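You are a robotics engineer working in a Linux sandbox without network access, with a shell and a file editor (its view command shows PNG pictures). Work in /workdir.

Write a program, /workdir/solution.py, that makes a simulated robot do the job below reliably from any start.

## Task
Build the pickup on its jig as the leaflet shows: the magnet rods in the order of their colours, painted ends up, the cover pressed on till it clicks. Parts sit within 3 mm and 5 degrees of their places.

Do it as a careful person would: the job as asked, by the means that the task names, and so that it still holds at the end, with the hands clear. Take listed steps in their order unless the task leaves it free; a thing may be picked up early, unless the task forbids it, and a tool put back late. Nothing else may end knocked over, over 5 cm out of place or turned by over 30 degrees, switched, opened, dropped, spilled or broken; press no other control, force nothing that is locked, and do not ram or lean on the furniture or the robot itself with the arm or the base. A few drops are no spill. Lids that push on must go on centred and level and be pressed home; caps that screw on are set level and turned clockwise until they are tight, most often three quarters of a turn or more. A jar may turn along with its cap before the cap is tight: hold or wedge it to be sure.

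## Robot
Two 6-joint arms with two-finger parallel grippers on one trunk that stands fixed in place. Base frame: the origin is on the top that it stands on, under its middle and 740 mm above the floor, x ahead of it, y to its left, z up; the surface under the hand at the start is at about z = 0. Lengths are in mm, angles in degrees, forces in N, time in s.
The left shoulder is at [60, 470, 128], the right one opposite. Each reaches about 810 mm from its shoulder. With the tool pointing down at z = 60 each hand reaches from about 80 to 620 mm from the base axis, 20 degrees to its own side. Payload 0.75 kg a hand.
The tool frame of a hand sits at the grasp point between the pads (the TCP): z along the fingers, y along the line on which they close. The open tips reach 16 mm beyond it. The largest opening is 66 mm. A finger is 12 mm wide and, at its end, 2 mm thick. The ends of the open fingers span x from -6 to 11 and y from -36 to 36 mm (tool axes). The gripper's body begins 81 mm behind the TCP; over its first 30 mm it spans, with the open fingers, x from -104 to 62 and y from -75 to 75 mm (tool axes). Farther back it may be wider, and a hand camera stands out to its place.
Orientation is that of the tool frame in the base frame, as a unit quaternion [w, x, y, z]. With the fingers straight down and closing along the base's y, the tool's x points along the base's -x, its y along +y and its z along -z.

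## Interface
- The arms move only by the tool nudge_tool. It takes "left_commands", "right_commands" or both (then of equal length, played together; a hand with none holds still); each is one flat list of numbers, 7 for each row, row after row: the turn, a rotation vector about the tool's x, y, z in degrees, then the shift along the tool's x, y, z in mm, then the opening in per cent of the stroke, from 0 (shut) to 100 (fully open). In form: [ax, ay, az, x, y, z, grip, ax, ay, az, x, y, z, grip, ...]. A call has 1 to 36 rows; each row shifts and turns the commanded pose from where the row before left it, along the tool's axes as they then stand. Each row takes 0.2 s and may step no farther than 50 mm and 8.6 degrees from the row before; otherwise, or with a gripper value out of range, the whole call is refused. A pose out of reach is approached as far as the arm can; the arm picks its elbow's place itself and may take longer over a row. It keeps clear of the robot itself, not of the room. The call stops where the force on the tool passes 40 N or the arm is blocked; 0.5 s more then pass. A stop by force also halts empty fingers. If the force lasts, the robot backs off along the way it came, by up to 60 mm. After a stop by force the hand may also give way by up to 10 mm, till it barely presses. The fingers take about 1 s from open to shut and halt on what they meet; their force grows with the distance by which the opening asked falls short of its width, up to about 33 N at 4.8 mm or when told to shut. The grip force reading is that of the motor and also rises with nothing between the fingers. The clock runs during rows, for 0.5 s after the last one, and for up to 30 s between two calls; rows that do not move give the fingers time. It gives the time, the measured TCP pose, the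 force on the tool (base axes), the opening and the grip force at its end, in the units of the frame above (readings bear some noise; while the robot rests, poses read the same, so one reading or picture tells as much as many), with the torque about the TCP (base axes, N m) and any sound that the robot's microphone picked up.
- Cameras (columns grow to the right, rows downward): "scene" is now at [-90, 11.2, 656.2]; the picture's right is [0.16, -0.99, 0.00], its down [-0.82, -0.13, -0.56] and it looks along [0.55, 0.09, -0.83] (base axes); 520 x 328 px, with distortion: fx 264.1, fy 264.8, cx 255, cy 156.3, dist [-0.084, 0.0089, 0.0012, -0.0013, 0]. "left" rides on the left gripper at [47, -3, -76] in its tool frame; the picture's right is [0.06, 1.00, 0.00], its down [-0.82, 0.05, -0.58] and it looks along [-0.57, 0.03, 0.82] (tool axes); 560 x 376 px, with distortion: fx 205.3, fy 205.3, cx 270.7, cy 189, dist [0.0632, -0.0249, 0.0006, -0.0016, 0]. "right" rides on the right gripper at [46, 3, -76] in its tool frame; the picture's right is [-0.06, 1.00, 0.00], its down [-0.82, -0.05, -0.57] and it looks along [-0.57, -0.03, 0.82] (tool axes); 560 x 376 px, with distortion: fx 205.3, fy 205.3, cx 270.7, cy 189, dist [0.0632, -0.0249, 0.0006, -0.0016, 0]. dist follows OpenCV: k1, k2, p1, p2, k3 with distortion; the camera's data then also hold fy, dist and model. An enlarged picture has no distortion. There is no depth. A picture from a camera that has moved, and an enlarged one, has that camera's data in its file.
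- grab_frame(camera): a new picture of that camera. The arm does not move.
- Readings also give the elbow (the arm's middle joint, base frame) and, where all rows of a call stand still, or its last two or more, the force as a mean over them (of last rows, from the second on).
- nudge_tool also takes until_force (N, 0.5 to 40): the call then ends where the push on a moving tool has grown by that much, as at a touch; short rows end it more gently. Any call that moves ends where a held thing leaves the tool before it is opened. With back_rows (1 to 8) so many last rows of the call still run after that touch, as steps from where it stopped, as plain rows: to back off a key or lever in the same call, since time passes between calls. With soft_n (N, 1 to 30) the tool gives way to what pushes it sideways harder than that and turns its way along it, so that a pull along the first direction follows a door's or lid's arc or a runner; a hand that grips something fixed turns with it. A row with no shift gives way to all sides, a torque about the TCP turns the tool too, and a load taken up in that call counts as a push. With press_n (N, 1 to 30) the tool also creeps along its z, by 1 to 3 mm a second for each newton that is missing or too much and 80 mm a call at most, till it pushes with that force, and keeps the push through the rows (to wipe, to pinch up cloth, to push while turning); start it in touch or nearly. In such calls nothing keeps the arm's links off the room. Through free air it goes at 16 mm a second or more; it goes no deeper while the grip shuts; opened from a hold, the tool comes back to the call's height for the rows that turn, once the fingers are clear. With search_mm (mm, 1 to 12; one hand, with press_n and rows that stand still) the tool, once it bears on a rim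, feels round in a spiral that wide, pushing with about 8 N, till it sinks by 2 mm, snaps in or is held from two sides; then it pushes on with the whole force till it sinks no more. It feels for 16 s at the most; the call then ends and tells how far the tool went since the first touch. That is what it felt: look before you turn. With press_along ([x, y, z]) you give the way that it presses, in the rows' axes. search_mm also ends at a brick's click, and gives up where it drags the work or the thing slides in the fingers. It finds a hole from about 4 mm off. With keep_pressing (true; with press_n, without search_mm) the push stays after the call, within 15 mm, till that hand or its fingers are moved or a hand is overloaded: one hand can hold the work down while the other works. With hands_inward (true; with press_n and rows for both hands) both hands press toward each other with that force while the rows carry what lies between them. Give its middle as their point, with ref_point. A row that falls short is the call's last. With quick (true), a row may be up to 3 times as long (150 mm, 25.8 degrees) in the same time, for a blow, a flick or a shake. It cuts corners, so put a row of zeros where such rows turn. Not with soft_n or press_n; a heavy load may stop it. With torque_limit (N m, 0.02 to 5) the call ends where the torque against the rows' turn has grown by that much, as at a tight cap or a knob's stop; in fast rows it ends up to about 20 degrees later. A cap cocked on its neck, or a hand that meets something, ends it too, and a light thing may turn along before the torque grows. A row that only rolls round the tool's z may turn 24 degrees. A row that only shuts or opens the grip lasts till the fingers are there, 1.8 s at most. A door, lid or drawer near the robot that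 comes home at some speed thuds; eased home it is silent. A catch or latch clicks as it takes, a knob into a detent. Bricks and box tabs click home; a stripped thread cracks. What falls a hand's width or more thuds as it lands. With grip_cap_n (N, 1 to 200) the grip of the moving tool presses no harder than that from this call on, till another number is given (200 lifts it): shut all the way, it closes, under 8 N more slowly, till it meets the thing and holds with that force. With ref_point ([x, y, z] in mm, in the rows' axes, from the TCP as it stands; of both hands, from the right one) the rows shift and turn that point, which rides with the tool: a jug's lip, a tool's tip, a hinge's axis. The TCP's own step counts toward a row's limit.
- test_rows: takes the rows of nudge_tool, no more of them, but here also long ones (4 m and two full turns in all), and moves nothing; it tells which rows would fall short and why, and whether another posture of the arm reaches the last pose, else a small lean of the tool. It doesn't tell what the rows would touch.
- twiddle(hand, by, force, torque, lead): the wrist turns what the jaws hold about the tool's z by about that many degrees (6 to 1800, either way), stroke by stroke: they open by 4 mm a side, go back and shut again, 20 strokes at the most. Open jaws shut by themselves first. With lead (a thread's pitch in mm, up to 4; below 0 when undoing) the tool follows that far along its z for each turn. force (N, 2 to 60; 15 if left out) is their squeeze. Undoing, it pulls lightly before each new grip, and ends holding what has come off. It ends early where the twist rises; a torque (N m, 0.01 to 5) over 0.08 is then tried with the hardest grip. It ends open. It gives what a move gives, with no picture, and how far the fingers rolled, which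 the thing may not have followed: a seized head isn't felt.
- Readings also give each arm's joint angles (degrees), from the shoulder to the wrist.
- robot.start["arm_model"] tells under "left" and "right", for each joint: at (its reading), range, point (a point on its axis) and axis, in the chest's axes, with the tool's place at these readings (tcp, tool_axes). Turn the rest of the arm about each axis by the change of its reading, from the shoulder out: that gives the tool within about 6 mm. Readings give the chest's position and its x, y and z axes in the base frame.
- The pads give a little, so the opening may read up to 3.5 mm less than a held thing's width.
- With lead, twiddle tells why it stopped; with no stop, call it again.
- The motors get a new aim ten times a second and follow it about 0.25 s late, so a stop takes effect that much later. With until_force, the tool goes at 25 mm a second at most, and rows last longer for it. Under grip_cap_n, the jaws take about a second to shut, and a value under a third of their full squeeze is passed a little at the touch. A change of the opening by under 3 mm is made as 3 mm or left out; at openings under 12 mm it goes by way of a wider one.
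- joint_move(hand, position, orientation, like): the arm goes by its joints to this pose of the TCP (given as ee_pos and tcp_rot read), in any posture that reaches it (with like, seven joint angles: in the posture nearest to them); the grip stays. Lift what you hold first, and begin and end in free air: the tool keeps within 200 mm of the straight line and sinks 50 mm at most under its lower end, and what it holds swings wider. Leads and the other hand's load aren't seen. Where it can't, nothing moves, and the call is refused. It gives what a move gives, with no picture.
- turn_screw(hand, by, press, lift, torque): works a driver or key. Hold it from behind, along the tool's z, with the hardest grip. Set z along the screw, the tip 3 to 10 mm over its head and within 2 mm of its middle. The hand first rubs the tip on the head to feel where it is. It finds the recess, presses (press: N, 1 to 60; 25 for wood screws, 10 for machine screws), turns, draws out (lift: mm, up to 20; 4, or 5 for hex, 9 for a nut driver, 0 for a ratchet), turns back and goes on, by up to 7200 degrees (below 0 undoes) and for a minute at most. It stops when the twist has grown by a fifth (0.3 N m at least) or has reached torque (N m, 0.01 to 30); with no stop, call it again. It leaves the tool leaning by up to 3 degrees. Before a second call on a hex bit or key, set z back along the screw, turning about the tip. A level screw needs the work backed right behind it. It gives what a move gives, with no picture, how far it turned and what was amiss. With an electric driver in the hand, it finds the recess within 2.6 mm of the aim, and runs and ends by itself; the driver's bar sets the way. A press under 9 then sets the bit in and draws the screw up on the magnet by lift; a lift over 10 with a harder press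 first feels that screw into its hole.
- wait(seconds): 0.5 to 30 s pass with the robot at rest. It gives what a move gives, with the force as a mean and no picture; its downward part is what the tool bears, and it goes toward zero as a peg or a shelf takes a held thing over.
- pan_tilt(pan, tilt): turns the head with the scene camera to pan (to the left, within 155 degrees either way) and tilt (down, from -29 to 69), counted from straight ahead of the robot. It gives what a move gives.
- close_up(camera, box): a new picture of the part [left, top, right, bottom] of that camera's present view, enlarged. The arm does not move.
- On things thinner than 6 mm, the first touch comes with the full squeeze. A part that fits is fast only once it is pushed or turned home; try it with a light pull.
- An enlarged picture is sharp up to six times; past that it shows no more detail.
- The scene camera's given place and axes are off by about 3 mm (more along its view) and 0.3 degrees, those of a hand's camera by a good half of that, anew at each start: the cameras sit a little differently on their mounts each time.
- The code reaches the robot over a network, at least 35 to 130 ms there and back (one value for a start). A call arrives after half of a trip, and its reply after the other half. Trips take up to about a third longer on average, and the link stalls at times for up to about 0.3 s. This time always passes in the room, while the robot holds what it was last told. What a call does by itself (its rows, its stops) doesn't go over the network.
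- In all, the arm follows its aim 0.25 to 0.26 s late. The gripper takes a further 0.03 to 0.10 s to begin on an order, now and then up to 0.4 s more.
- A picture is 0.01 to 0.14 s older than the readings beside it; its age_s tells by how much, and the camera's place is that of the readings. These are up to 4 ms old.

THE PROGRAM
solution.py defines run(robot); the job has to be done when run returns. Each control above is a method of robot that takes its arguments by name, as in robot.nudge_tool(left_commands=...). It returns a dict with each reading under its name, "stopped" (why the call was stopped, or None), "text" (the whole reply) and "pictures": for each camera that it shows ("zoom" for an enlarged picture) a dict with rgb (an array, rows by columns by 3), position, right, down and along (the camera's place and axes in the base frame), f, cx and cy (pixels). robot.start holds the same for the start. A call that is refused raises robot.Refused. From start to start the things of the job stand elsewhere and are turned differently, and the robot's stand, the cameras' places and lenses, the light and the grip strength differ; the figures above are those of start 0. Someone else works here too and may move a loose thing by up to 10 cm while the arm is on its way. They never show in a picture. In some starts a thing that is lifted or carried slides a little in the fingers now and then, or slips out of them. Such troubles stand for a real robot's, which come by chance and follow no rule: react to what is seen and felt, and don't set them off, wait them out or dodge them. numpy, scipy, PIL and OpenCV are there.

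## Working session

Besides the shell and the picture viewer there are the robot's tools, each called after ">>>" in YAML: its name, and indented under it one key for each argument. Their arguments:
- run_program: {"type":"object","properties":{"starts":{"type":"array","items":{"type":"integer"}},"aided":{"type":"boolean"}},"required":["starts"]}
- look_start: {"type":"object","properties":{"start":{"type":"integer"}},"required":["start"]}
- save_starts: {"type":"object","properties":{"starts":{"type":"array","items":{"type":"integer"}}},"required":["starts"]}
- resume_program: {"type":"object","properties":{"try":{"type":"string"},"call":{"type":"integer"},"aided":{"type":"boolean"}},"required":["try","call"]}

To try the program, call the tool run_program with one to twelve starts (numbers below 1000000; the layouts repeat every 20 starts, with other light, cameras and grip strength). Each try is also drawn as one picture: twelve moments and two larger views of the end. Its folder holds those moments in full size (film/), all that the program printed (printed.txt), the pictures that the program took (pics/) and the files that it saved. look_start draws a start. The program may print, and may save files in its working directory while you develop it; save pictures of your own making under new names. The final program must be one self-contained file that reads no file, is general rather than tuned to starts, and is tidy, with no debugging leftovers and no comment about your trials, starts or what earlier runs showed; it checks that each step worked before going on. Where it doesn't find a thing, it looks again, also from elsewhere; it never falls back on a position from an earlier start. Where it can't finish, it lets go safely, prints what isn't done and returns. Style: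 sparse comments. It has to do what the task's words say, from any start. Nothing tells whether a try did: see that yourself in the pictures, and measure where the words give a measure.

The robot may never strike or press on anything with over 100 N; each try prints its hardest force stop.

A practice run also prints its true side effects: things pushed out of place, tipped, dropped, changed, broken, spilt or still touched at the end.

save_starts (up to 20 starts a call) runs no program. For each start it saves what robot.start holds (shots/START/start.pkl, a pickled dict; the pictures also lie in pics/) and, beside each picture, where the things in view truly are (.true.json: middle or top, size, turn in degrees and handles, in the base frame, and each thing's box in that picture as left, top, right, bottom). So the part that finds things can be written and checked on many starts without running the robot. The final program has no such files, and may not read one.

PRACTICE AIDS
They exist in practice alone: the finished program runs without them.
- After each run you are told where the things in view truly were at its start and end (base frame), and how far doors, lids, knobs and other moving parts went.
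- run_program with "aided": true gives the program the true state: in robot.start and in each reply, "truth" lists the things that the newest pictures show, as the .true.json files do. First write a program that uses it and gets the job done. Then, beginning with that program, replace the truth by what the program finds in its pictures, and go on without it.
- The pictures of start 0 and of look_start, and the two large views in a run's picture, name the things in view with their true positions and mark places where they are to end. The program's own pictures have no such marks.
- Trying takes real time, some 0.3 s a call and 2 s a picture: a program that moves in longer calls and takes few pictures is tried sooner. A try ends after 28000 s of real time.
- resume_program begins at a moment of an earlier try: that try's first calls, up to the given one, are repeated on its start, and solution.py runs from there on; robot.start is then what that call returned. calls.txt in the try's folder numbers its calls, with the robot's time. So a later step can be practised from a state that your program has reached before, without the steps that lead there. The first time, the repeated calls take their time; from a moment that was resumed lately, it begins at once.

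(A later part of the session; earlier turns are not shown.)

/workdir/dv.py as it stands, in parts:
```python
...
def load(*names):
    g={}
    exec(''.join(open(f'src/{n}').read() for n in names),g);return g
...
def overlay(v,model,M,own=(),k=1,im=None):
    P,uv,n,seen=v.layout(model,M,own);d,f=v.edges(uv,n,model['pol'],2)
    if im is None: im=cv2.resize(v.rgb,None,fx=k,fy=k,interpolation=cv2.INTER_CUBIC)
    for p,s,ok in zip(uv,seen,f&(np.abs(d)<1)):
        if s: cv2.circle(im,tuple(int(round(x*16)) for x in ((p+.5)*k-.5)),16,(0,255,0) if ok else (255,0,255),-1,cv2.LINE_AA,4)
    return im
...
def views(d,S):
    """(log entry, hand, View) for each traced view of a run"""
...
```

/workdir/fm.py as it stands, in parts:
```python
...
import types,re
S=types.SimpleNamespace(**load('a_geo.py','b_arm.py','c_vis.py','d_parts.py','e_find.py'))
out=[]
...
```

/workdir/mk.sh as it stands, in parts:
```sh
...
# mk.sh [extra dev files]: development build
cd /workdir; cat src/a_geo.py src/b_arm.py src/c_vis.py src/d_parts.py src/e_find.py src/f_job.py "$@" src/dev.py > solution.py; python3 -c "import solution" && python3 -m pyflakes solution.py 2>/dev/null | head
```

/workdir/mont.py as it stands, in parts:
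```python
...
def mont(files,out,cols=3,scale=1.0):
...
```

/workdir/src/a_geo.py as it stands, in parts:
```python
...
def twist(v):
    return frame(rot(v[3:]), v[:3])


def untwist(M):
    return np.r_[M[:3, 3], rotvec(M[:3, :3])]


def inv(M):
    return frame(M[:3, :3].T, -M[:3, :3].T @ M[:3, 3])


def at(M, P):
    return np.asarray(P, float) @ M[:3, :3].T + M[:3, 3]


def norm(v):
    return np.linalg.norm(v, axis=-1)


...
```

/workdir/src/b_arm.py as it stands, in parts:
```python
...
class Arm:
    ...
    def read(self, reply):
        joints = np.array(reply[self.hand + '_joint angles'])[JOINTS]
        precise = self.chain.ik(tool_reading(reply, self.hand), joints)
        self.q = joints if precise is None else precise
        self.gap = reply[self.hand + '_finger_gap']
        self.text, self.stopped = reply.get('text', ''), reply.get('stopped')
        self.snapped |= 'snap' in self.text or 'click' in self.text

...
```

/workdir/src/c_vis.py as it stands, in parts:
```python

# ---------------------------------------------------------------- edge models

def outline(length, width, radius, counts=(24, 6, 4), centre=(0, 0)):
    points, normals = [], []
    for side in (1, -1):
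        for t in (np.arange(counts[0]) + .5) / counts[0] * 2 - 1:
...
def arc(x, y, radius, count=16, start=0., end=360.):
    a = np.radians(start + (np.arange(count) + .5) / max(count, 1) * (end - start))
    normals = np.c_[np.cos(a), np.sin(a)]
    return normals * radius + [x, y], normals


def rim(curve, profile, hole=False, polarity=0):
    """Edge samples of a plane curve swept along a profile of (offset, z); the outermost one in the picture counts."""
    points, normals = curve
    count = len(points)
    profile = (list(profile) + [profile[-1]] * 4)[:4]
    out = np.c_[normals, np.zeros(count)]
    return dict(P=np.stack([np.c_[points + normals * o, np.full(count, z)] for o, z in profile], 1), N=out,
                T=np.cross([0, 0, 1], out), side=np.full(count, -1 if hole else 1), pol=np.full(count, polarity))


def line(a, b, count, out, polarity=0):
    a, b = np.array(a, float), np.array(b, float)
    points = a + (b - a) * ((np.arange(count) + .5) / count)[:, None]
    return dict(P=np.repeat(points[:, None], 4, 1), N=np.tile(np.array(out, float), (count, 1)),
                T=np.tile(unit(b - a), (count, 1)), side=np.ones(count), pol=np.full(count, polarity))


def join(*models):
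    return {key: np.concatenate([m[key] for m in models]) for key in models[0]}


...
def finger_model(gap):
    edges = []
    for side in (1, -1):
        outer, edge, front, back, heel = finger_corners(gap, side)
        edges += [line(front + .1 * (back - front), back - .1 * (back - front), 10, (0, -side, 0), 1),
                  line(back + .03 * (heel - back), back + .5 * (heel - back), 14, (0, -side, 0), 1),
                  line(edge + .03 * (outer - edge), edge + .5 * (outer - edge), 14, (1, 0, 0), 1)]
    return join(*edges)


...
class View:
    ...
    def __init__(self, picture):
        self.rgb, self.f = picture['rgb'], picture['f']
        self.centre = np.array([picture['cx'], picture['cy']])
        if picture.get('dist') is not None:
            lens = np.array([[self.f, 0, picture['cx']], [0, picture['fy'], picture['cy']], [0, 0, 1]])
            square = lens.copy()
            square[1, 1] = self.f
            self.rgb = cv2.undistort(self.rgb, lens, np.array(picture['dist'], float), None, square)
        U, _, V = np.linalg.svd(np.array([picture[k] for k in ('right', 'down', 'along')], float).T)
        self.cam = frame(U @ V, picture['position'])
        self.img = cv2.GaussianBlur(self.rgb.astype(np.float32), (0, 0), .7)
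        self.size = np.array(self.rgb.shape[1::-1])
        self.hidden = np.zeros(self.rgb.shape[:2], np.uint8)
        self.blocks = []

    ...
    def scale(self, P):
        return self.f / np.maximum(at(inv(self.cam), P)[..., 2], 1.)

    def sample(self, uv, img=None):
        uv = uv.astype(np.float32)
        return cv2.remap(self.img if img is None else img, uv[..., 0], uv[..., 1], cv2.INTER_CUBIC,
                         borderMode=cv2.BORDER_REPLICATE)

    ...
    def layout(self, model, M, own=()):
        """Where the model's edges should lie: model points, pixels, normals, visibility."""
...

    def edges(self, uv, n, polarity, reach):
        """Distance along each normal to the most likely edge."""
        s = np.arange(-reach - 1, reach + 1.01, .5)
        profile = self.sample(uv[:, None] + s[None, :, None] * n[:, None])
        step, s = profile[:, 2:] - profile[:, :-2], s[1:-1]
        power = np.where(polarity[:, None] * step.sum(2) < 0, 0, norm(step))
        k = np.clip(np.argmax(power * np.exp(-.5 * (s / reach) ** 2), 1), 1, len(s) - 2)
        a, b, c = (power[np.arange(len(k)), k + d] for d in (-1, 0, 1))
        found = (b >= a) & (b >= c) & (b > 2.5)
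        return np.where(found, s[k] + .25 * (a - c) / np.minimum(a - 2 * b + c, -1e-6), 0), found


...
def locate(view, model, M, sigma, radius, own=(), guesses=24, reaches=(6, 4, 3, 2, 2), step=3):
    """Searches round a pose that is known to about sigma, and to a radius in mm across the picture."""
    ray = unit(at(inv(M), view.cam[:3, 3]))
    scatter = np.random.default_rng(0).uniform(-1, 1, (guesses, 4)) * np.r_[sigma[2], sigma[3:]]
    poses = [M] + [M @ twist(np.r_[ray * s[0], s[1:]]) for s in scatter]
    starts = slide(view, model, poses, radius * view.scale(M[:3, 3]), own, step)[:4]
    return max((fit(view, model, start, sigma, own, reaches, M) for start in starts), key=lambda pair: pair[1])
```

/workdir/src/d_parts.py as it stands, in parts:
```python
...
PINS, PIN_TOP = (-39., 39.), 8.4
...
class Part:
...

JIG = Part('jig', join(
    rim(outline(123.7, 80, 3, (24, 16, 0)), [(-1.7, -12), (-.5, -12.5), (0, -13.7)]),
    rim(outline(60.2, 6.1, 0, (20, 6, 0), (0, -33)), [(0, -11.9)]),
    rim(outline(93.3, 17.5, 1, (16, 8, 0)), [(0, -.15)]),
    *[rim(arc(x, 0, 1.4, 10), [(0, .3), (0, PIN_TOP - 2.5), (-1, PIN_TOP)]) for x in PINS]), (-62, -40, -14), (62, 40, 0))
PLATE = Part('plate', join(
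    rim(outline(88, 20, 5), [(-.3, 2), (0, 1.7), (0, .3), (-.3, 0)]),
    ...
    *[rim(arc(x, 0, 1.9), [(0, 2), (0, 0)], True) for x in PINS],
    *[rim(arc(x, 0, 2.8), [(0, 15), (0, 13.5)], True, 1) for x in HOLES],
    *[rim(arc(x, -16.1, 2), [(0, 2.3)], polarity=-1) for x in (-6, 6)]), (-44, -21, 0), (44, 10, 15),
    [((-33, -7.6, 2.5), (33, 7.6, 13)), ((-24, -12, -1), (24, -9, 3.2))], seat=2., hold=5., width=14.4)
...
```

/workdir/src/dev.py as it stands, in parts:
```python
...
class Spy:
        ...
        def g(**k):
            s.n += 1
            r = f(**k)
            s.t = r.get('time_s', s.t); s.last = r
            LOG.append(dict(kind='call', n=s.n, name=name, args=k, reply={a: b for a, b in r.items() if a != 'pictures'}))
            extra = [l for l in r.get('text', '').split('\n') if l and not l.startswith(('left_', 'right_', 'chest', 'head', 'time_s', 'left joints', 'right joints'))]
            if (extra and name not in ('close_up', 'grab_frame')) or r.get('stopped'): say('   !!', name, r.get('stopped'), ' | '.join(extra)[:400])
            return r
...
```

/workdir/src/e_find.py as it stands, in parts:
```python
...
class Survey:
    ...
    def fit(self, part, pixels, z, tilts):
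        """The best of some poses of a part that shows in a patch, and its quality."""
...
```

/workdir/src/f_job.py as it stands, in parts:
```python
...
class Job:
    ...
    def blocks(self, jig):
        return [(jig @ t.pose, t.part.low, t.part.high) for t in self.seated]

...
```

View /tmp/m.jpg

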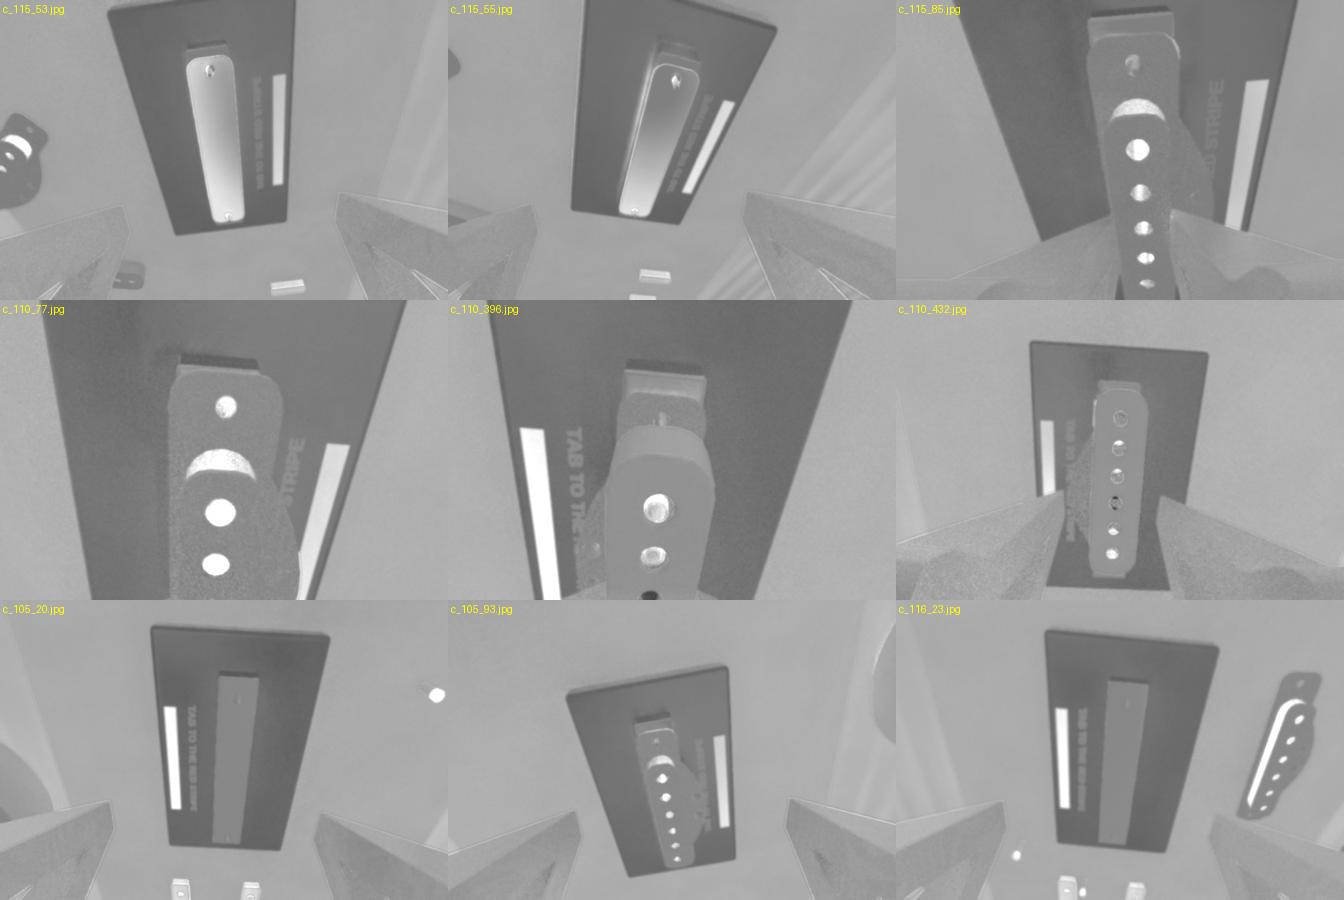

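```bash
cd /workdir && cp -r src src_017 && python3 - <<'E'
import re
p='src/c_vis.py';s=open(p).read()
s=s.replace('''# ---------------------------------------------------------------- edge models
''','''# ---------------------------------------------------------------- edge models

ANY, LIGHTER, WARMER = np.array([[0, 0, 0, 0], [.58, .58, .58, 0], [0, 0, 0, 1]])   # what an edge's outer side looks like

''',1)
s=s.replace("def rim(curve, profile, hole=False, polarity=0):","def rim(curve, profile, hole=False, outside=ANY):")
s=s.replace("side=np.full(count, -1 if hole else 1), pol=np.full(count, polarity))","side=np.full(count, -1 if hole else 1), outside=np.tile(outside, (count, 1)))")
s=s.replace("def line(a, b, count, out, polarity=0):","def line(a, b, count, out, outside=ANY):")
s=s.replace("side=np.ones(count), pol=np.full(count, polarity))","side=np.ones(count), outside=np.tile(outside, (count, 1)))")
s=s.replace("(0, -side, 0), 1)","(0, -side, 0), LIGHTER)").replace("(1, 0, 0), 1)]","(1, 0, 0), LIGHTER)]")
s=s.replace('''        self.size = np.array(self.rgb.shape[1::-1])
''','''        self.layers = np.dstack([self.img, 60 * np.log((self.img[..., 0] + 8) / (self.img[..., 2] + 8))])
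        self.size = np.array(self.rgb.shape[1::-1])
''')
s=s.replace('''    def edges(self, uv, n, polarity, reach):''','''    def edges(self, uv, n, outside, reach):''')
s=s.replace('''        s = np.arange(-reach - 1, reach + 1.01, .5)
        profile = self.sample(uv[:, None] + s[None, :, None] * n[:, None])
        step, s = profile[:, 2:] - profile[:, :-2], s[1:-1]
        power = np.where(polarity[:, None] * step.sum(2) < 0, 0, norm(step))
''','''        s = np.arange(-reach - 1, reach + 1.01, .5)
        profile = self.sample(uv[:, None] + s[None, :, None] * n[:, None], self.layers)
        step, s = profile[:, 2:] - profile[:, :-2], s[1:-1]
        power = np.where(outside.any(1)[:, None], (step * outside[:, None]).sum(2), norm(step[..., :3]))
''')
s=s.replace("model['pol']","model['outside']")
open(p,'w').write(s)
p='src/d_parts.py';s=open(p).read()
s=s.replace("[(-1.7, -12), (-.5, -12.5), (0, -13.7)]),","[(-1.7, -12), (-.5, -12.5), (0, -13.7), (0, -24.5)], outside=WARMER),")
s=s.replace("(0, -33)), [(0, -11.9)]),","(0, -33)), [(0, -11.9)], outside=-WARMER),")
s=s.replace("True, 1)","True, LIGHTER)").replace("polarity=-1","outside=-LIGHTER")
open(p,'w').write(s)
E
sed -i "s/model\['pol'\]/model['outside']/" dv.py src/dev.py
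cat > jc.py <<'E'
from dv import *
import types,copy,os
S=types.SimpleNamespace(**load('a_geo.py','b_arm.py','c_vis.py','d_parts.py','e_find.py'))
rows=[]
for d in sorted(glob.glob('runs/017_*')):
    for e,h,v in views(d,S):
        if e['name'] in('jig_jig','check_jig') :
            M=e['poses'][0]
            M,q=S.fit(v,S.JIG.edges,M,(20,20,14,6,6,8),reaches=(16,10,6,4,3,2,2))
            P,uv,n,seen=v.layout(S.JIG.edges,M);dd,f=v.edges(uv,n,S.JIG.edges['outside'],3)
            if q>.6:
                ok=seen&f
                rows.append(np.c_[np.arange(len(P)),P,dd/v.scale(S.at(M,P)),dd][ok])
            print('%.2f'%q,end=' ')
    print()
R=np.vstack(rows);np.save('/tmp/R.npy',R)
def show(name,m): print(name,m.sum(),np.percentile(R[m,4],[10,50,90]),np.percentile(R[m,5],[10,50,90]))
i=R[:,0]
for z in(-12,-12.5,-13.7,-24.5):
  for nm,m in(('long',i<80),):
    show(f'base z{z} long',m&(R[:,3]==z)&(np.abs(R[:,1])<59))
    show(f'base z{z} end',m&(R[:,3]==z)&(np.abs(R[:,1])>59))
E
python3 jc.py 2>&1 | tail -24
```

```text
  File "/workdir/jc.py", line 17, in show
    def show(name,m): print(name,m.sum(),np.percentile(R[m,4],[10,50,90]),np.percentile(R[m,5],[10,50,90]))
                                         ~~~~~~~~~~~~~^^^^^^^^^^^^^^^^^^^
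    return _quantile_unchecked(
        a, q, axis, out, overwrite_input, method, keepdims, weights)
    return _ureduce(a,
                    func=_quantile_ureduce_func,
    ...<5 lines>...
                    overwrite_input=overwrite_input,
                    method=method)
    r = func(a, **kwargs)
    result = _quantile(arr,
                       quantiles=q,
    ...<2 lines>...
                       out=out,
                       weights=wgt)
    slices_having_nans = np.isnan(arr[-1, ...])
                                  ~~~^^^^^^^^^
IndexError: index -1 is out of bounds for axis 0 with size 0
```

```bash
cd /workdir && cat > jc.py <<'E'
from dv import *
import types,copy,os
S=types.SimpleNamespace(**load('a_geo.py','b_arm.py','c_vis.py','d_parts.py','e_find.py'))
rows=[];Q=[]
for d in sorted(glob.glob('runs/017_*')):
    for e,h,v in views(d,S):
        if e['name'] in('jig_jig',) or e['name']=='check_jig' and e['n']%3==0:
            M=e['poses'][0]
            M,q=S.fit(v,S.JIG.edges,M,(20,20,14,6,6,8),reaches=(16,10,6,4,3,2,2));Q.append(q)
            P,uv,n,seen=v.layout(S.JIG.edges,M);dd,f=v.edges(uv,n,S.JIG.edges['outside'],3)
            if q>.6:
                ok=seen&f
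                rows.append(np.c_[np.arange(len(P)),P,dd/v.scale(S.at(M,P)),dd][ok])
print(np.percentile(Q,[0,5,25,50,75,100]))
R=np.vstack(rows)
def show(name,m):
    if m.sum(): print(name,m.sum(),np.percentile(R[m,4],[10,50,90]),np.percentile(R[m,5],[10,50,90]))
i=R[:,0];N=S.JIG.edges['N'][i.astype(int)]
for nm,lo,hi in(('base',0,80),('stripe',80,132),('bar',132,180)):
  for z in np.unique(R[(i>=lo)&(i<hi),3]):
    for k,sg in((1,1),(1,-1),(0,1),(0,-1)):
        show(f'{nm} z{z} {"xy"[k]}{sg}',(i>=lo)&(i<hi)&(R[:,3]==z)&(N[:,k]*sg>.9))
show('pins',i>=180)
E
python3 jc.py 2>&1 | tail -34
```

```text
[0.6  0.65 0.72 0.78 0.82 0.93]
base z-24.5 y1 22 [-0.13  0.06  0.24] [-0.37  0.16  0.49]
base z-24.5 y-1 19 [-0.03  0.03  0.12] [-0.07  0.07  0.29]
base z-24.5 x1 413 [-0.25 -0.01  0.17] [-0.7  -0.02  0.45]
base z-24.5 x-1 350 [-0.48 -0.09  0.11] [-1.28 -0.25  0.33]
base z-13.7 y1 1710 [-0.12  0.01  0.19] [-0.31  0.03  0.42]
base z-13.7 y-1 1849 [-0.07  0.    0.09] [-0.16  0.01  0.2 ]
base z-13.7 x-1 14 [-0.08  0.01  0.13] [-0.22  0.02  0.37]
base z-12.5 y1 351 [-0.19  0.02  0.18] [-0.4   0.03  0.4 ]
base z-12.5 y-1 265 [-0.07  0.02  0.16] [-0.19  0.05  0.34]
base z-12.5 x1 610 [-0.16 -0.01  0.1 ] [-0.31 -0.02  0.19]
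base z-12.5 x-1 410 [-0.1   0.    0.12] [-0.19  0.    0.22]
stripe z-11.9 y1 1681 [-0.02  0.04  0.15] [-0.05  0.11  0.36]
stripe z-11.9 y-1 1749 [-0.03  0.05  0.15] [-0.07  0.13  0.36]
stripe z-11.9 x1 458 [-0.11  0.02  0.2 ] [-0.22  0.04  0.49]
stripe z-11.9 x-1 528 [-0.08 -0.    0.09] [-0.19 -0.    0.21]
bar z-0.15 y1 625 [-0.2   0.07  0.32] [-0.46  0.16  0.84]
bar z-0.15 y-1 590 [-0.11  0.08  0.26] [-0.3   0.19  0.6 ]
bar z-0.15 x1 609 [-0.17 -0.01  0.36] [-0.37 -0.03  1.  ]
bar z-0.15 x-1 399 [-0.17 -0.    0.46] [-0.37 -0.01  1.39]
pins 850 [-0.7  -0.05  0.25] [-1.87 -0.13  0.59]
```

```bash
cd /workdir && cat > jc2.py <<'E'
from dv import *
import types,copy,os,time
from multiprocessing import Pool
S=types.SimpleNamespace(**load('a_geo.py','b_arm.py','c_vis.py','d_parts.py','e_find.py'))
RE=(32,24,16,10,6,4,3,2,2)
def A(v,M,sig,rad): return S.fit(v,S.JIG.edges,M,sig,reaches=(64,48)+RE)
def B(v,M,sig,rad): return S.locate(v,S.JIG.edges,M,sig,rad,guesses=24,reaches=RE)
def C(v,M,sig,rad): return S.locate(v,S.JIG.edges,M,sig,rad,guesses=24,reaches=(64,48)+RE)
def job(d):
    rng=np.random.default_rng(0);out=[]
    for e,h,v in views(d,S):
        if e['name']=='jig_jig': kind,amp,sig,rad=0,np.array([22,22,12,5,5,7]),(20,20,14,6,6,8),35
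        elif e['name']=='base_base' and len(v.blocks) and v.blocks[0][2][0]>20 and e['n']%3==0: kind,amp,sig,rad=1,np.array([8,5,4,1.5,1.5,2]),(5,5,4,1.5,1.5,2),10
        else: continue
        if kind==0: T,q0=S.fit(v,S.JIG.edges,e['poses'][0],sig,reaches=RE)
        else: T,q0=S.fit(v,S.JIG.edges,e['poses'][0],sig,reaches=(48,)+RE)
        for k in range(2):
            M=T@S.twist(rng.uniform(-1,1,6)*amp)
            r=[]
            for f in(A,B,C):
                t=time.time();F,q=f(v,M,sig,rad);r+=[np.linalg.norm((S.inv(T)@F)[:3,3]),q,time.time()-t]
            out.append([kind,int(d[-3:]),e['n'],q0]+r)
    return out
R=np.vstack(Pool(4).map(job,sorted(glob.glob('runs/017_*'))))
for kind in(0,1):
    r=R[R[:,0]==kind];print(kind,len(r),'q0',np.percentile(r[:,3],[0,10,50]))
    for k in range(3): print('  ','ABC'[k],'bad',(r[:,4+3*k]>1.5).mean().round(3),'err',np.percentile(r[:,4+3*k],[50,90]),'t',r[:,6+3*k].mean().round(2))
print(R[(R[:,7]>1.5)][:25])
E
nproc; time python3 jc2.py
```

```text
2
0 148 q0 [0.53 0.61 0.76]
   A bad 0.358 err [ 0.07 22.73] t 0.07
   B bad 0.074 err [0.04 0.73] t 0.29
   C bad 0.047 err [0.05 0.25] t 0.39
1 128 q0 [0.56 0.71 0.8 ]
   A bad 0.25 err [0.23 7.01] t 0.07
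   B bad 0.133 err [0.19 4.02] t 0.24
   C bad 0.094 err [0.18 1.12] t 0.35
[[  0.   106.   151.     0.76  28.17   0.27   0.08   3.29   0.84   0.3    0.09   0.74   0.45]
 [  0.   108.    57.     0.72   3.81   0.6    0.07   3.82   0.67   0.29   3.85   0.63   0.39]
 [  1.   108.    96.     0.88   0.48   0.88   0.06   6.85   0.75   0.22   9.66   0.72   0.32]
 [  1.   108.   294.     0.78   7.53   0.63   0.06   6.36   0.72   0.25   6.38   0.7    0.42]
 [  1.   110.    87.     0.71   6.81   0.73   0.06   5.52   0.78   0.23   6.09   0.72   0.32]
 [  1.   110.   102.     0.93  11.48   0.63   0.07   5.54   0.89   0.21   5.64   0.94   0.34]
 [  1.   110.   102.     0.93   3.62   0.74   0.07   6.38   0.77   0.22   0.02   0.93   0.32]
 [  1.   110.   138.     0.83   0.28   0.82   0.07   4.92   0.84   0.22   0.22   0.84   0.32]
 [  0.   110.   192.     0.59  14.98   0.3    0.07   2.3    0.8    0.28   0.26   0.61   0.38]
 [  0.   110.   194.     0.69  22.08   0.29   0.07   5.57   0.53   0.27   5.24   0.47   0.39]
 [  1.   110.   393.     0.61   5.62   0.84   0.08   5.66   0.78   0.32   5.65   0.87   0.48]
 [  1.   110.   393.     0.61   4.85   0.62   0.1    4.17   0.65   0.33   5.54   0.88   0.45]
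 [  1.   110.   396.     0.71   7.87   0.86   0.09   7.86   0.83   0.32   7.86   0.85   0.44]
 [  1.   110.   408.     0.56  14.04   0.71   0.09  14.01   0.77   0.33  14.     0.81   0.46]
 [  1.   110.   462.     0.72   6.87   0.62   0.08   7.08   0.66   0.3    0.07   0.71   0.41]
 [  0.   111.    55.     0.53   0.12   0.56   0.07   1.59   0.61   0.29   0.05   0.59   0.4 ]
 [  1.   112.    66.     0.96   5.2    0.6    0.06   6.46   0.75   0.22   0.16   0.86   0.32]
 [  0.   112.    83.     0.76   0.05   0.8    0.07   1.67   0.76   0.25   0.05   0.77   0.36]
 [  0.   112.    85.     0.63  21.35   0.37   0.07   3.28   0.71   0.26   0.18   0.67   0.36]
 [  0.   112.    85.     0.63   0.13   0.64   0.08   3.3    0.78   0.29   0.17   0.67   0.4 ]
 [  1.   112.   267.     0.82   3.29   0.9    0.08   3.31   0.89   0.3    3.3    0.87   0.41]
 [  1.   112.   267.     0.82   3.29   0.92   0.08   3.3    0.93   0.28   0.13   0.81   0.39]
 [  1.   114.    69.     0.84   6.96   0.6    0.08   3.96   0.72   0.25   0.16   0.86   0.33]
 [  0.   115.    55.     0.83   2.83   0.51   0.07   2.76   0.59   0.28   0.03   0.85   0.4 ]
 [  0.   115.    59.     0.61  36.86   0.18   0.07   2.65   0.82   0.29   0.03   0.63   0.43]]
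real	0m59.937s
user	1m56.475s
sys	0m0.762s
```

```bash
cd /workdir && cat > jc3.py <<'E'
from dv import *
import types,copy,os,time
S=types.SimpleNamespace(**load('a_geo.py','b_arm.py','c_vis.py','d_parts.py','e_find.py'))
RE=(32,24,16,10,6,4,3,2,2);out=[]
for s,ns in ((115,(59,)),(110,(192,393,102)),(108,(57,294)),(112,(85,267)),(111,(55,))):
    for e,h,v in views(f'runs/017_start{s}',S):
        if e['n'] in ns and e['name'] in('jig_jig','base_base'):
            sig=(20,20,14,6,6,8) if e['name']=='jig_jig' else (5,5,4,1.5,1.5,2)
            T,q0=S.fit(v,S.JIG.edges,e['poses'][0],sig,reaches=RE if e['name']=='jig_jig' else (48,)+RE)
            f='/tmp/j_%d_%d_%.2f.jpg'%(s,e['n'],q0);cv2.imwrite(f,overlay(v,S.JIG.edges,T)[...,::-1]);out.append(f)
os.system('python3 mont.py /tmp/m.jpg 3 .9 '+' '.join(out))
E
python3 jc3.py
```

```text
(no output)
```

View /tmp/m.jpg

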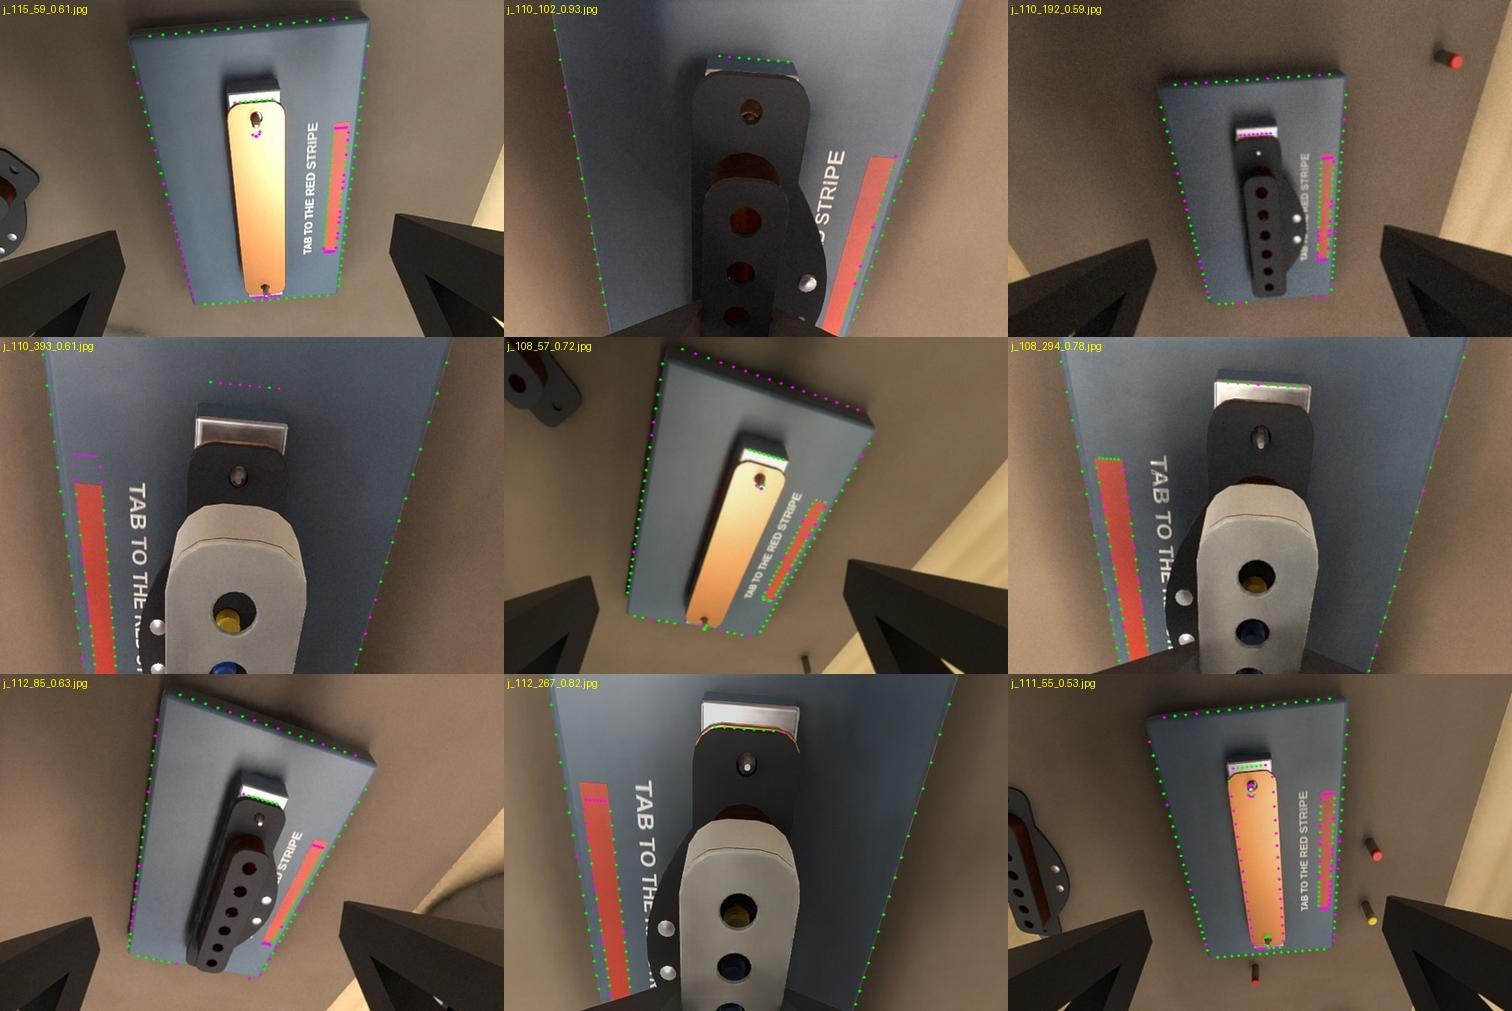

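```bash
cd /workdir && python3 - <<'E'
p='src/d_parts.py';s=open(p).read()
a=s.index("JIG = Part('jig'");b=s.index("PLATE = Part(")
s=s[:a]+'''JIG_COLOURS = join(
    rim(outline(123.7, 80, 3, (24, 16, 0)), [(-1.7, -12), (-.5, -12.5), (0, -13.7), (0, -24.5)], outside=WARMER),
    rim(outline(60.2, 6.1, 0, (20, 10, 0), (0, -33)), [(0, -11.9)], outside=-WARMER))
JIG = Part('jig', join(
    JIG_COLOURS, rim(outline(93.3, 17.6, 1, (16, 6, 0)), [(0, -.15)]),
    *[rim(arc(x, 0, 1.4, 10), [(0, .3), (0, PIN_TOP - 2.5), (-1, PIN_TOP)]) for x in PINS]), (-62, -40, -14), (62, 40, 0))
'''+s[b:]
open(p,'w').write(s)
E
cat > jc2.py <<'E'
from dv import *
import types,copy,os,time
from multiprocessing import Pool
S=types.SimpleNamespace(**load('a_geo.py','b_arm.py','c_vis.py','d_parts.py','e_find.py'))
RE=(48,32,20,12,8,5,3,2)
def A(v,M,sig,rad): return S.fit(v,S.JIG_COLOURS,M,sig,reaches=(64,)+RE)
def B(v,M,sig,rad): return S.locate(v,S.JIG_COLOURS,M,sig,rad,guesses=24,reaches=RE[2:])
def C(v,M,sig,rad): return S.locate(v,S.JIG_COLOURS,M,sig,rad,guesses=24,reaches=RE)
def job(d):
    rng=np.random.default_rng(0);out=[]
    for e,h,v in views(d,S):
        if e['name']=='jig_jig': kind,amp,sig,rad=0,np.array([22,22,12,5,5,7]),(20,20,14,6,6,8),35
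        elif e['name']=='base_base' and len(v.blocks) and v.blocks[0][2][0]>20 and e['n']%3==0: kind,amp,sig,rad=1,np.array([8,5,4,1.5,1.5,2]),(5,5,4,1.5,1.5,2),10
        else: continue
        v.blocks=[b if b[1][1]>-15 else (b[0],b[1]*[1,.5,1],b[2]) for b in v.blocks]
        T,q0=max((f(v,e['poses'][0],sig,rad) for f in(A,B,C)),key=lambda p:p[1])
        for k in range(2):
            M=T@S.twist(rng.uniform(-1,1,6)*amp)
            r=[]
            for f in(A,B,C):
                t=time.time();F,q=f(v,M,sig,rad);r+=[np.linalg.norm((S.inv(T)@F)[:3,3]),q,time.time()-t]
            out.append([kind,int(d[-3:]),e['n'],q0]+r)
    return out
R=np.vstack(Pool(2).map(job,sorted(glob.glob('runs/017_*'))))
for kind in(0,1):
    r=R[R[:,0]==kind];print(kind,len(r),'q0',np.percentile(r[:,3],[0,10,50]))
    for k in range(3): print('  ','ABC'[k],'bad',(r[:,4+3*k]>1.5).mean().round(3),'err',np.percentile(r[:,4+3*k],[50,90]),'t',r[:,6+3*k].mean().round(2))
print(R[(R[:,10]>1.5)][:25])
E
time python3 jc2.py
```

```text
0 148 q0 [0.61 0.69 0.8 ]
   A bad 0.324 err [ 0.17 21.62] t 0.02
   B bad 0.122 err [0.06 2.13] t 0.08
   C bad 0.142 err [0.07 3.12] t 0.11
1 128 q0 [0.79 0.84 0.9 ]
   A bad 0.0 err [0.1  0.21] t 0.02
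   B bad 0.109 err [0.11 5.17] t 0.07
   C bad 0.0 err [0.09 0.21] t 0.1
[[  0.   106.    24.     0.81   3.06   0.66   0.02   0.02   0.8    0.07   3.1    0.69   0.1 ]
 [  0.   106.    24.     0.81   3.11   0.66   0.02   0.04   0.79   0.08   3.1    0.66   0.11]
 [  0.   108.    57.     0.75   3.82   0.58   0.02   3.87   0.61   0.08   3.85   0.61   0.11]
 [  0.   108.    57.     0.75   4.03   0.58   0.02   0.05   0.74   0.07   3.83   0.65   0.1 ]
 [  0.   109.    56.     0.84   3.44   0.62   0.02   3.47   0.65   0.08   3.45   0.67   0.1 ]
 [  0.   109.    56.     0.84  10.74   0.3    0.02   0.04   0.8    0.07   3.51   0.64   0.08]
 [  0.   111.    57.     0.81   3.26   0.61   0.02   3.26   0.64   0.08   3.2    0.61   0.11]
 [  0.   111.    57.     0.81   3.24   0.59   0.02   3.23   0.62   0.08   3.23   0.64   0.12]
 [  0.   112.    85.     0.81   3.36   0.6    0.02   0.1    0.83   0.07   3.32   0.63   0.1 ]
 [  0.   112.    85.     0.81   3.32   0.64   0.02   0.06   0.81   0.09   3.24   0.64   0.11]
 [  0.   113.   140.     0.86   3.29   0.67   0.02   3.24   0.66   0.09   3.16   0.64   0.11]
 [  0.   113.   140.     0.86   3.27   0.6    0.02   3.24   0.66   0.07   3.25   0.67   0.1 ]
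 [  0.   114.    85.     0.75   3.24   0.62   0.02   0.09   0.75   0.07   3.26   0.62   0.1 ]
 [  0.   114.    85.     0.75   3.2    0.61   0.03   0.02   0.78   0.09   3.18   0.65   0.12]
 [  0.   115.    22.     0.86   2.92   0.67   0.02   0.09   0.86   0.07   2.92   0.74   0.1 ]
 [  0.   115.    22.     0.86   2.88   0.66   0.02   0.04   0.87   0.08   2.93   0.74   0.11]
 [  0.   115.    59.     0.84   2.75   0.61   0.02   0.05   0.85   0.08   2.73   0.66   0.11]
 [  0.   115.    59.     0.84  23.73   0.08   0.02   0.04   0.85   0.08   2.77   0.66   0.09]
 [  0.   116.    61.     0.8    3.46   0.58   0.02   3.48   0.66   0.08   3.47   0.64   0.11]
 [  0.   116.    61.     0.8   43.84   0.15   0.02   0.03   0.82   0.07   3.55   0.64   0.1 ]
 [  0.   119.   112.     0.84   3.44   0.59   0.02   3.47   0.62   0.08   3.5    0.61   0.1 ]]
real	0m50.584s
user	1m37.463s
sys	0m0.482s
```

```bash
cd /workdir && python3 - <<'E'
s=open('jc2.py').read()
a=s.index("def A(");b=s.index("def job")
s=s[:a]+'''def clip(v):
    w=copy.copy(v);w.layers=v.layers.copy();w.layers[...,3]=np.minimum(w.layers[...,3],np.percentile(w.layers[...,3],70));return w
def A(v,M,sig,rad): return S.locate(v,S.JIG_COLOURS,M,sig,rad,guesses=24,reaches=(20,12,8,5,12,8,5,3,2))
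def B(v,M,sig,rad): return S.locate(v,S.JIG_COLOURS,M,sig,rad,guesses=100,reaches=(12,12,12,12,8,8,5,3,2))
def C(v,M,sig,rad): return S.locate(clip(v),S.JIG_COLOURS,M,sig,rad,guesses=24,reaches=RE)
'''+s[b:]
s=s.replace("print(R[(R[:,10]>1.5)][:25])","print(R[(R[:,7]>1.5)&(R[:,0]==0)][:12])")
open('jc2.py','w').write(s)
E
time python3 jc2.py
```

```text
0 148 q0 [0.61 0.67 0.79]
   A bad 0.122 err [0.06 2.21] t 0.09
   B bad 0.054 err [0.06 0.46] t 0.2
   C bad 0.169 err [0.54 2.88] t 0.11
1 128 q0 [0.75 0.83 0.91]
   A bad 0.117 err [0.11 5.16] t 0.09
   B bad 0.094 err [0.1  0.62] t 0.17
   C bad 0.0 err [0.56 0.87] t 0.1
[[  0.   106.    24.     0.84   0.07   0.81   0.09   3.     0.71   0.2    2.83   0.59   0.11]
 [  0.   108.    24.     0.84   0.08   0.81   0.09   2.88   0.74   0.2    0.27   0.6    0.1 ]
 [  0.   109.    22.     0.86   3.04   0.71   0.09   3.02   0.74   0.18   2.74   0.63   0.1 ]
 [  0.   111.    57.     0.82   3.25   0.6    0.1    3.16   0.63   0.21   3.19   0.55   0.11]
 [  0.   113.   140.     0.88   3.25   0.66   0.11   3.3    0.67   0.23   3.25   0.57   0.12]
 [  0.   113.   140.     0.88   3.31   0.67   0.09   3.22   0.66   0.17   3.35   0.57   0.1 ]
 [  0.   114.    22.     0.84   0.02   0.84   0.09   3.     0.69   0.2    0.75   0.67   0.11]
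 [  0.   116.    61.     0.79   3.53   0.63   0.1    3.52   0.64   0.21   3.63   0.51   0.1 ]]
real	1m30.110s
user	2m52.172s
sys	0m0.560s
```

```bash
cd /workdir && cat > jc3.py <<'E'
from dv import *
import types,copy,os,time
S=types.SimpleNamespace(**load('a_geo.py','b_arm.py','c_vis.py','d_parts.py','e_find.py'))
RE=(48,32,20,12,8,5,3,2);out=[];sig=(20,20,14,6,6,8)
for s,ns in ((113,(140,)),(109,(22,))):
    for e,h,v in views(f'runs/017_start{s}',S):
        if e['n'] in ns and e['name'] in('jig_jig','base_base'):
            rng=np.random.default_rng(0);got=[]
            for k in range(20):
                M=e['poses'][0]@S.twist(rng.uniform(-1,1,6)*[4,4,3,2,2,2])
                got.append(S.fit(v,S.JIG_COLOURS,M,sig,reaches=RE[2:]))
            got.sort(key=lambda p:-p[1]);bad=[g for g in got if 2<np.linalg.norm((g[0]-got[0][0])[:3,3])<5]
            for T,q in (got[0],bad[0]):
                print(S.untwist(S.inv(got[0][0])@T),q)
                im=cv2.resize(np.repeat(np.clip(128+2*v.layers[...,3:],0,255).astype(np.uint8),3,2),None,fx=2,fy=2)
                f='/tmp/j_%d_%d_%.2f.jpg'%(s,e['n'],q);cv2.imwrite(f,overlay(v,S.JIG_COLOURS,T,k=2,im=im)[:,200:900,::-1]);out.append(f)
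os.system('python3 mont.py /tmp/m.jpg 2 .8 '+' '.join(out))
E
python3 jc3.py
```

```text
[0. 0. 0. 0. 0. 0.] 0.8854166666666666
[-2.94  0.43 -1.01 -1.71 -0.7   0.24] 0.8020833333333334
[0. 0. 0. 0. 0. 0.] 0.85
[ 2.63 -0.37 -1.45  1.89  0.86  0.17] 0.7285714285714285
```

View /tmp/m.jpg

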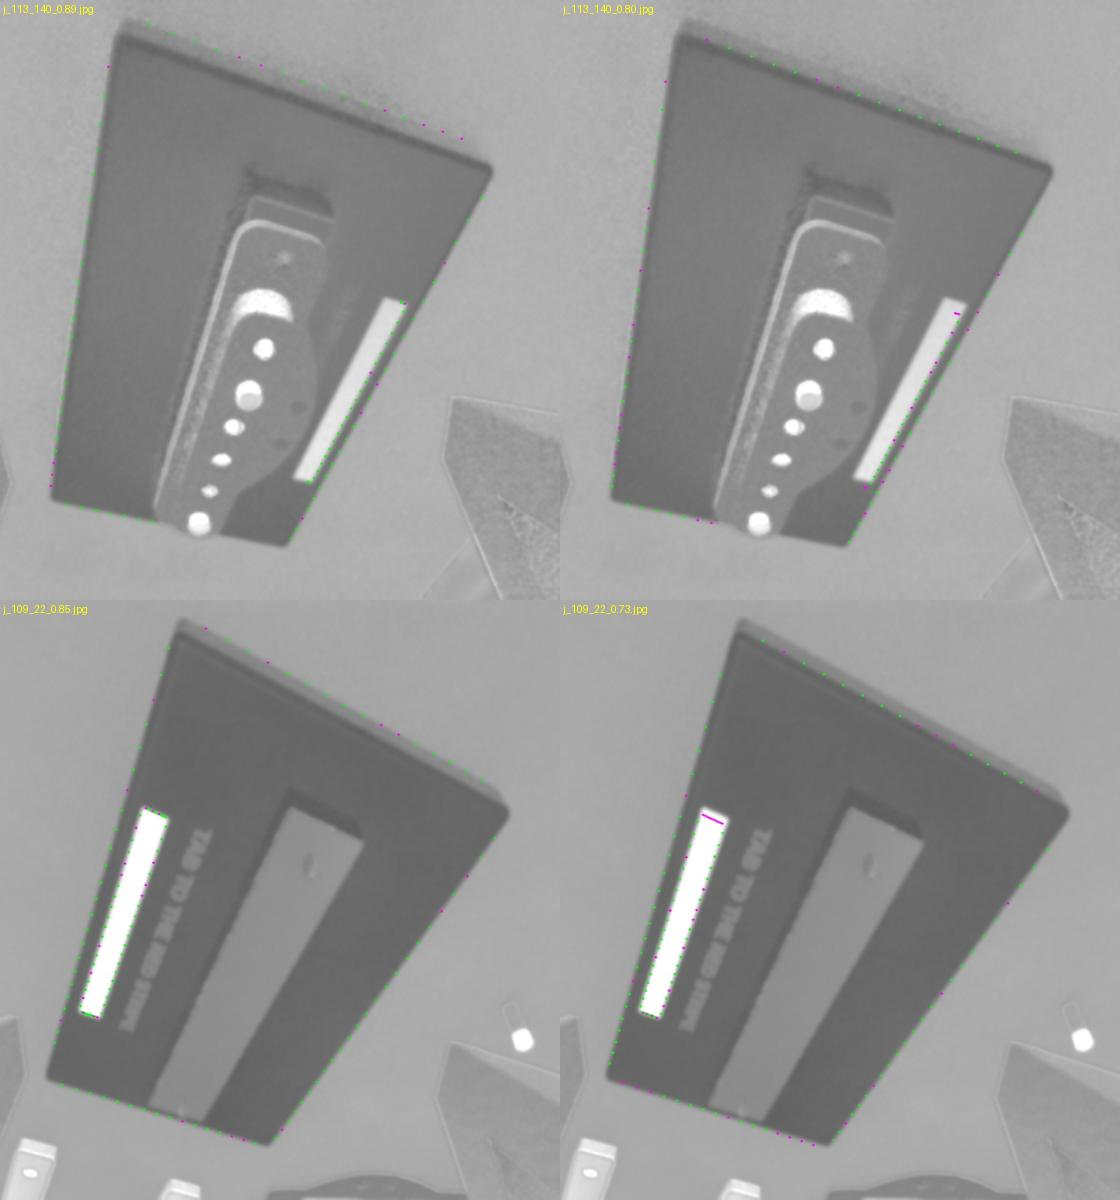

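```bash
cd /workdir && sed -i 's/(0, -13.7), (0, -24.5)\], outside/(0, -13.7)], outside/' src/d_parts.py && python3 - <<'E'
s=open('jc2.py').read()
a=s.index("def clip(");b=s.index("def job")
s=s[:a]+'''def A(v,M,sig,rad): return S.fit(v,S.JIG_COLOURS,M,sig,reaches=(64,)+RE)
def B(v,M,sig,rad): return S.locate(v,S.JIG_COLOURS,M,sig,rad,guesses=60,reaches=RE)
def C(v,M,sig,rad): return S.locate(v,S.JIG_COLOURS,M,sig,rad,guesses=24,reaches=RE)
'''+s[b:]
open('jc2.py','w').write(s)
E
time python3 jc2.py; python3 jc.py | head -14
```

```text
0 148 q0 [0.7  0.79 0.86]
   A bad 0.149 err [ 0.04 23.28] t 0.02
   B bad 0.0 err [0.03 0.08] t 0.15
   C bad 0.0 err [0.03 0.09] t 0.1
1 128 q0 [0.75 0.84 0.9 ]
   A bad 0.016 err [0.1  0.22] t 0.02
   B bad 0.0 err [0.1  0.21] t 0.14
   C bad 0.0 err [0.09 0.19] t 0.1
[]
[0.65 0.69 0.76 0.8  0.85 0.95]
base z-13.7 y1 1792 [-0.11  0.01  0.18] [-0.3   0.03  0.42]
base z-13.7 y-1 1925 [-0.07  0.    0.09] [-0.17  0.01  0.2 ]
base z-13.7 x1 560 [-0.14 -0.01  0.12] [-0.42 -0.03  0.36]
base z-13.7 x-1 537 [-0.14 -0.03  0.08] [-0.41 -0.08  0.23]
base z-12.5 y1 355 [-0.19  0.01  0.19] [-0.38  0.03  0.41]
base z-12.5 y-1 273 [-0.1   0.01  0.15] [-0.22  0.02  0.33]
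base z-12.5 x1 617 [-0.11 -0.01  0.1 ] [-0.2  -0.01  0.19]
base z-12.5 x-1 453 [-0.08  0.    0.1 ] [-0.15  0.01  0.19]
stripe z-11.9 y1 1719 [-0.02  0.04  0.15] [-0.05  0.12  0.35]
stripe z-11.9 y-1 1832 [-0.02  0.05  0.14] [-0.06  0.13  0.35]
stripe z-11.9 x1 869 [-0.09  0.02  0.14] [-0.21  0.06  0.36]
stripe z-11.9 x-1 190 [-0.09 -0.    0.07] [-0.2  -0.    0.15]
bar z-11.9 x-1 712 [-0.05  0.01  0.09] [-0.13  0.02  0.21]
real	1m5.110s
user	2m4.510s
sys	0m0.635s
```

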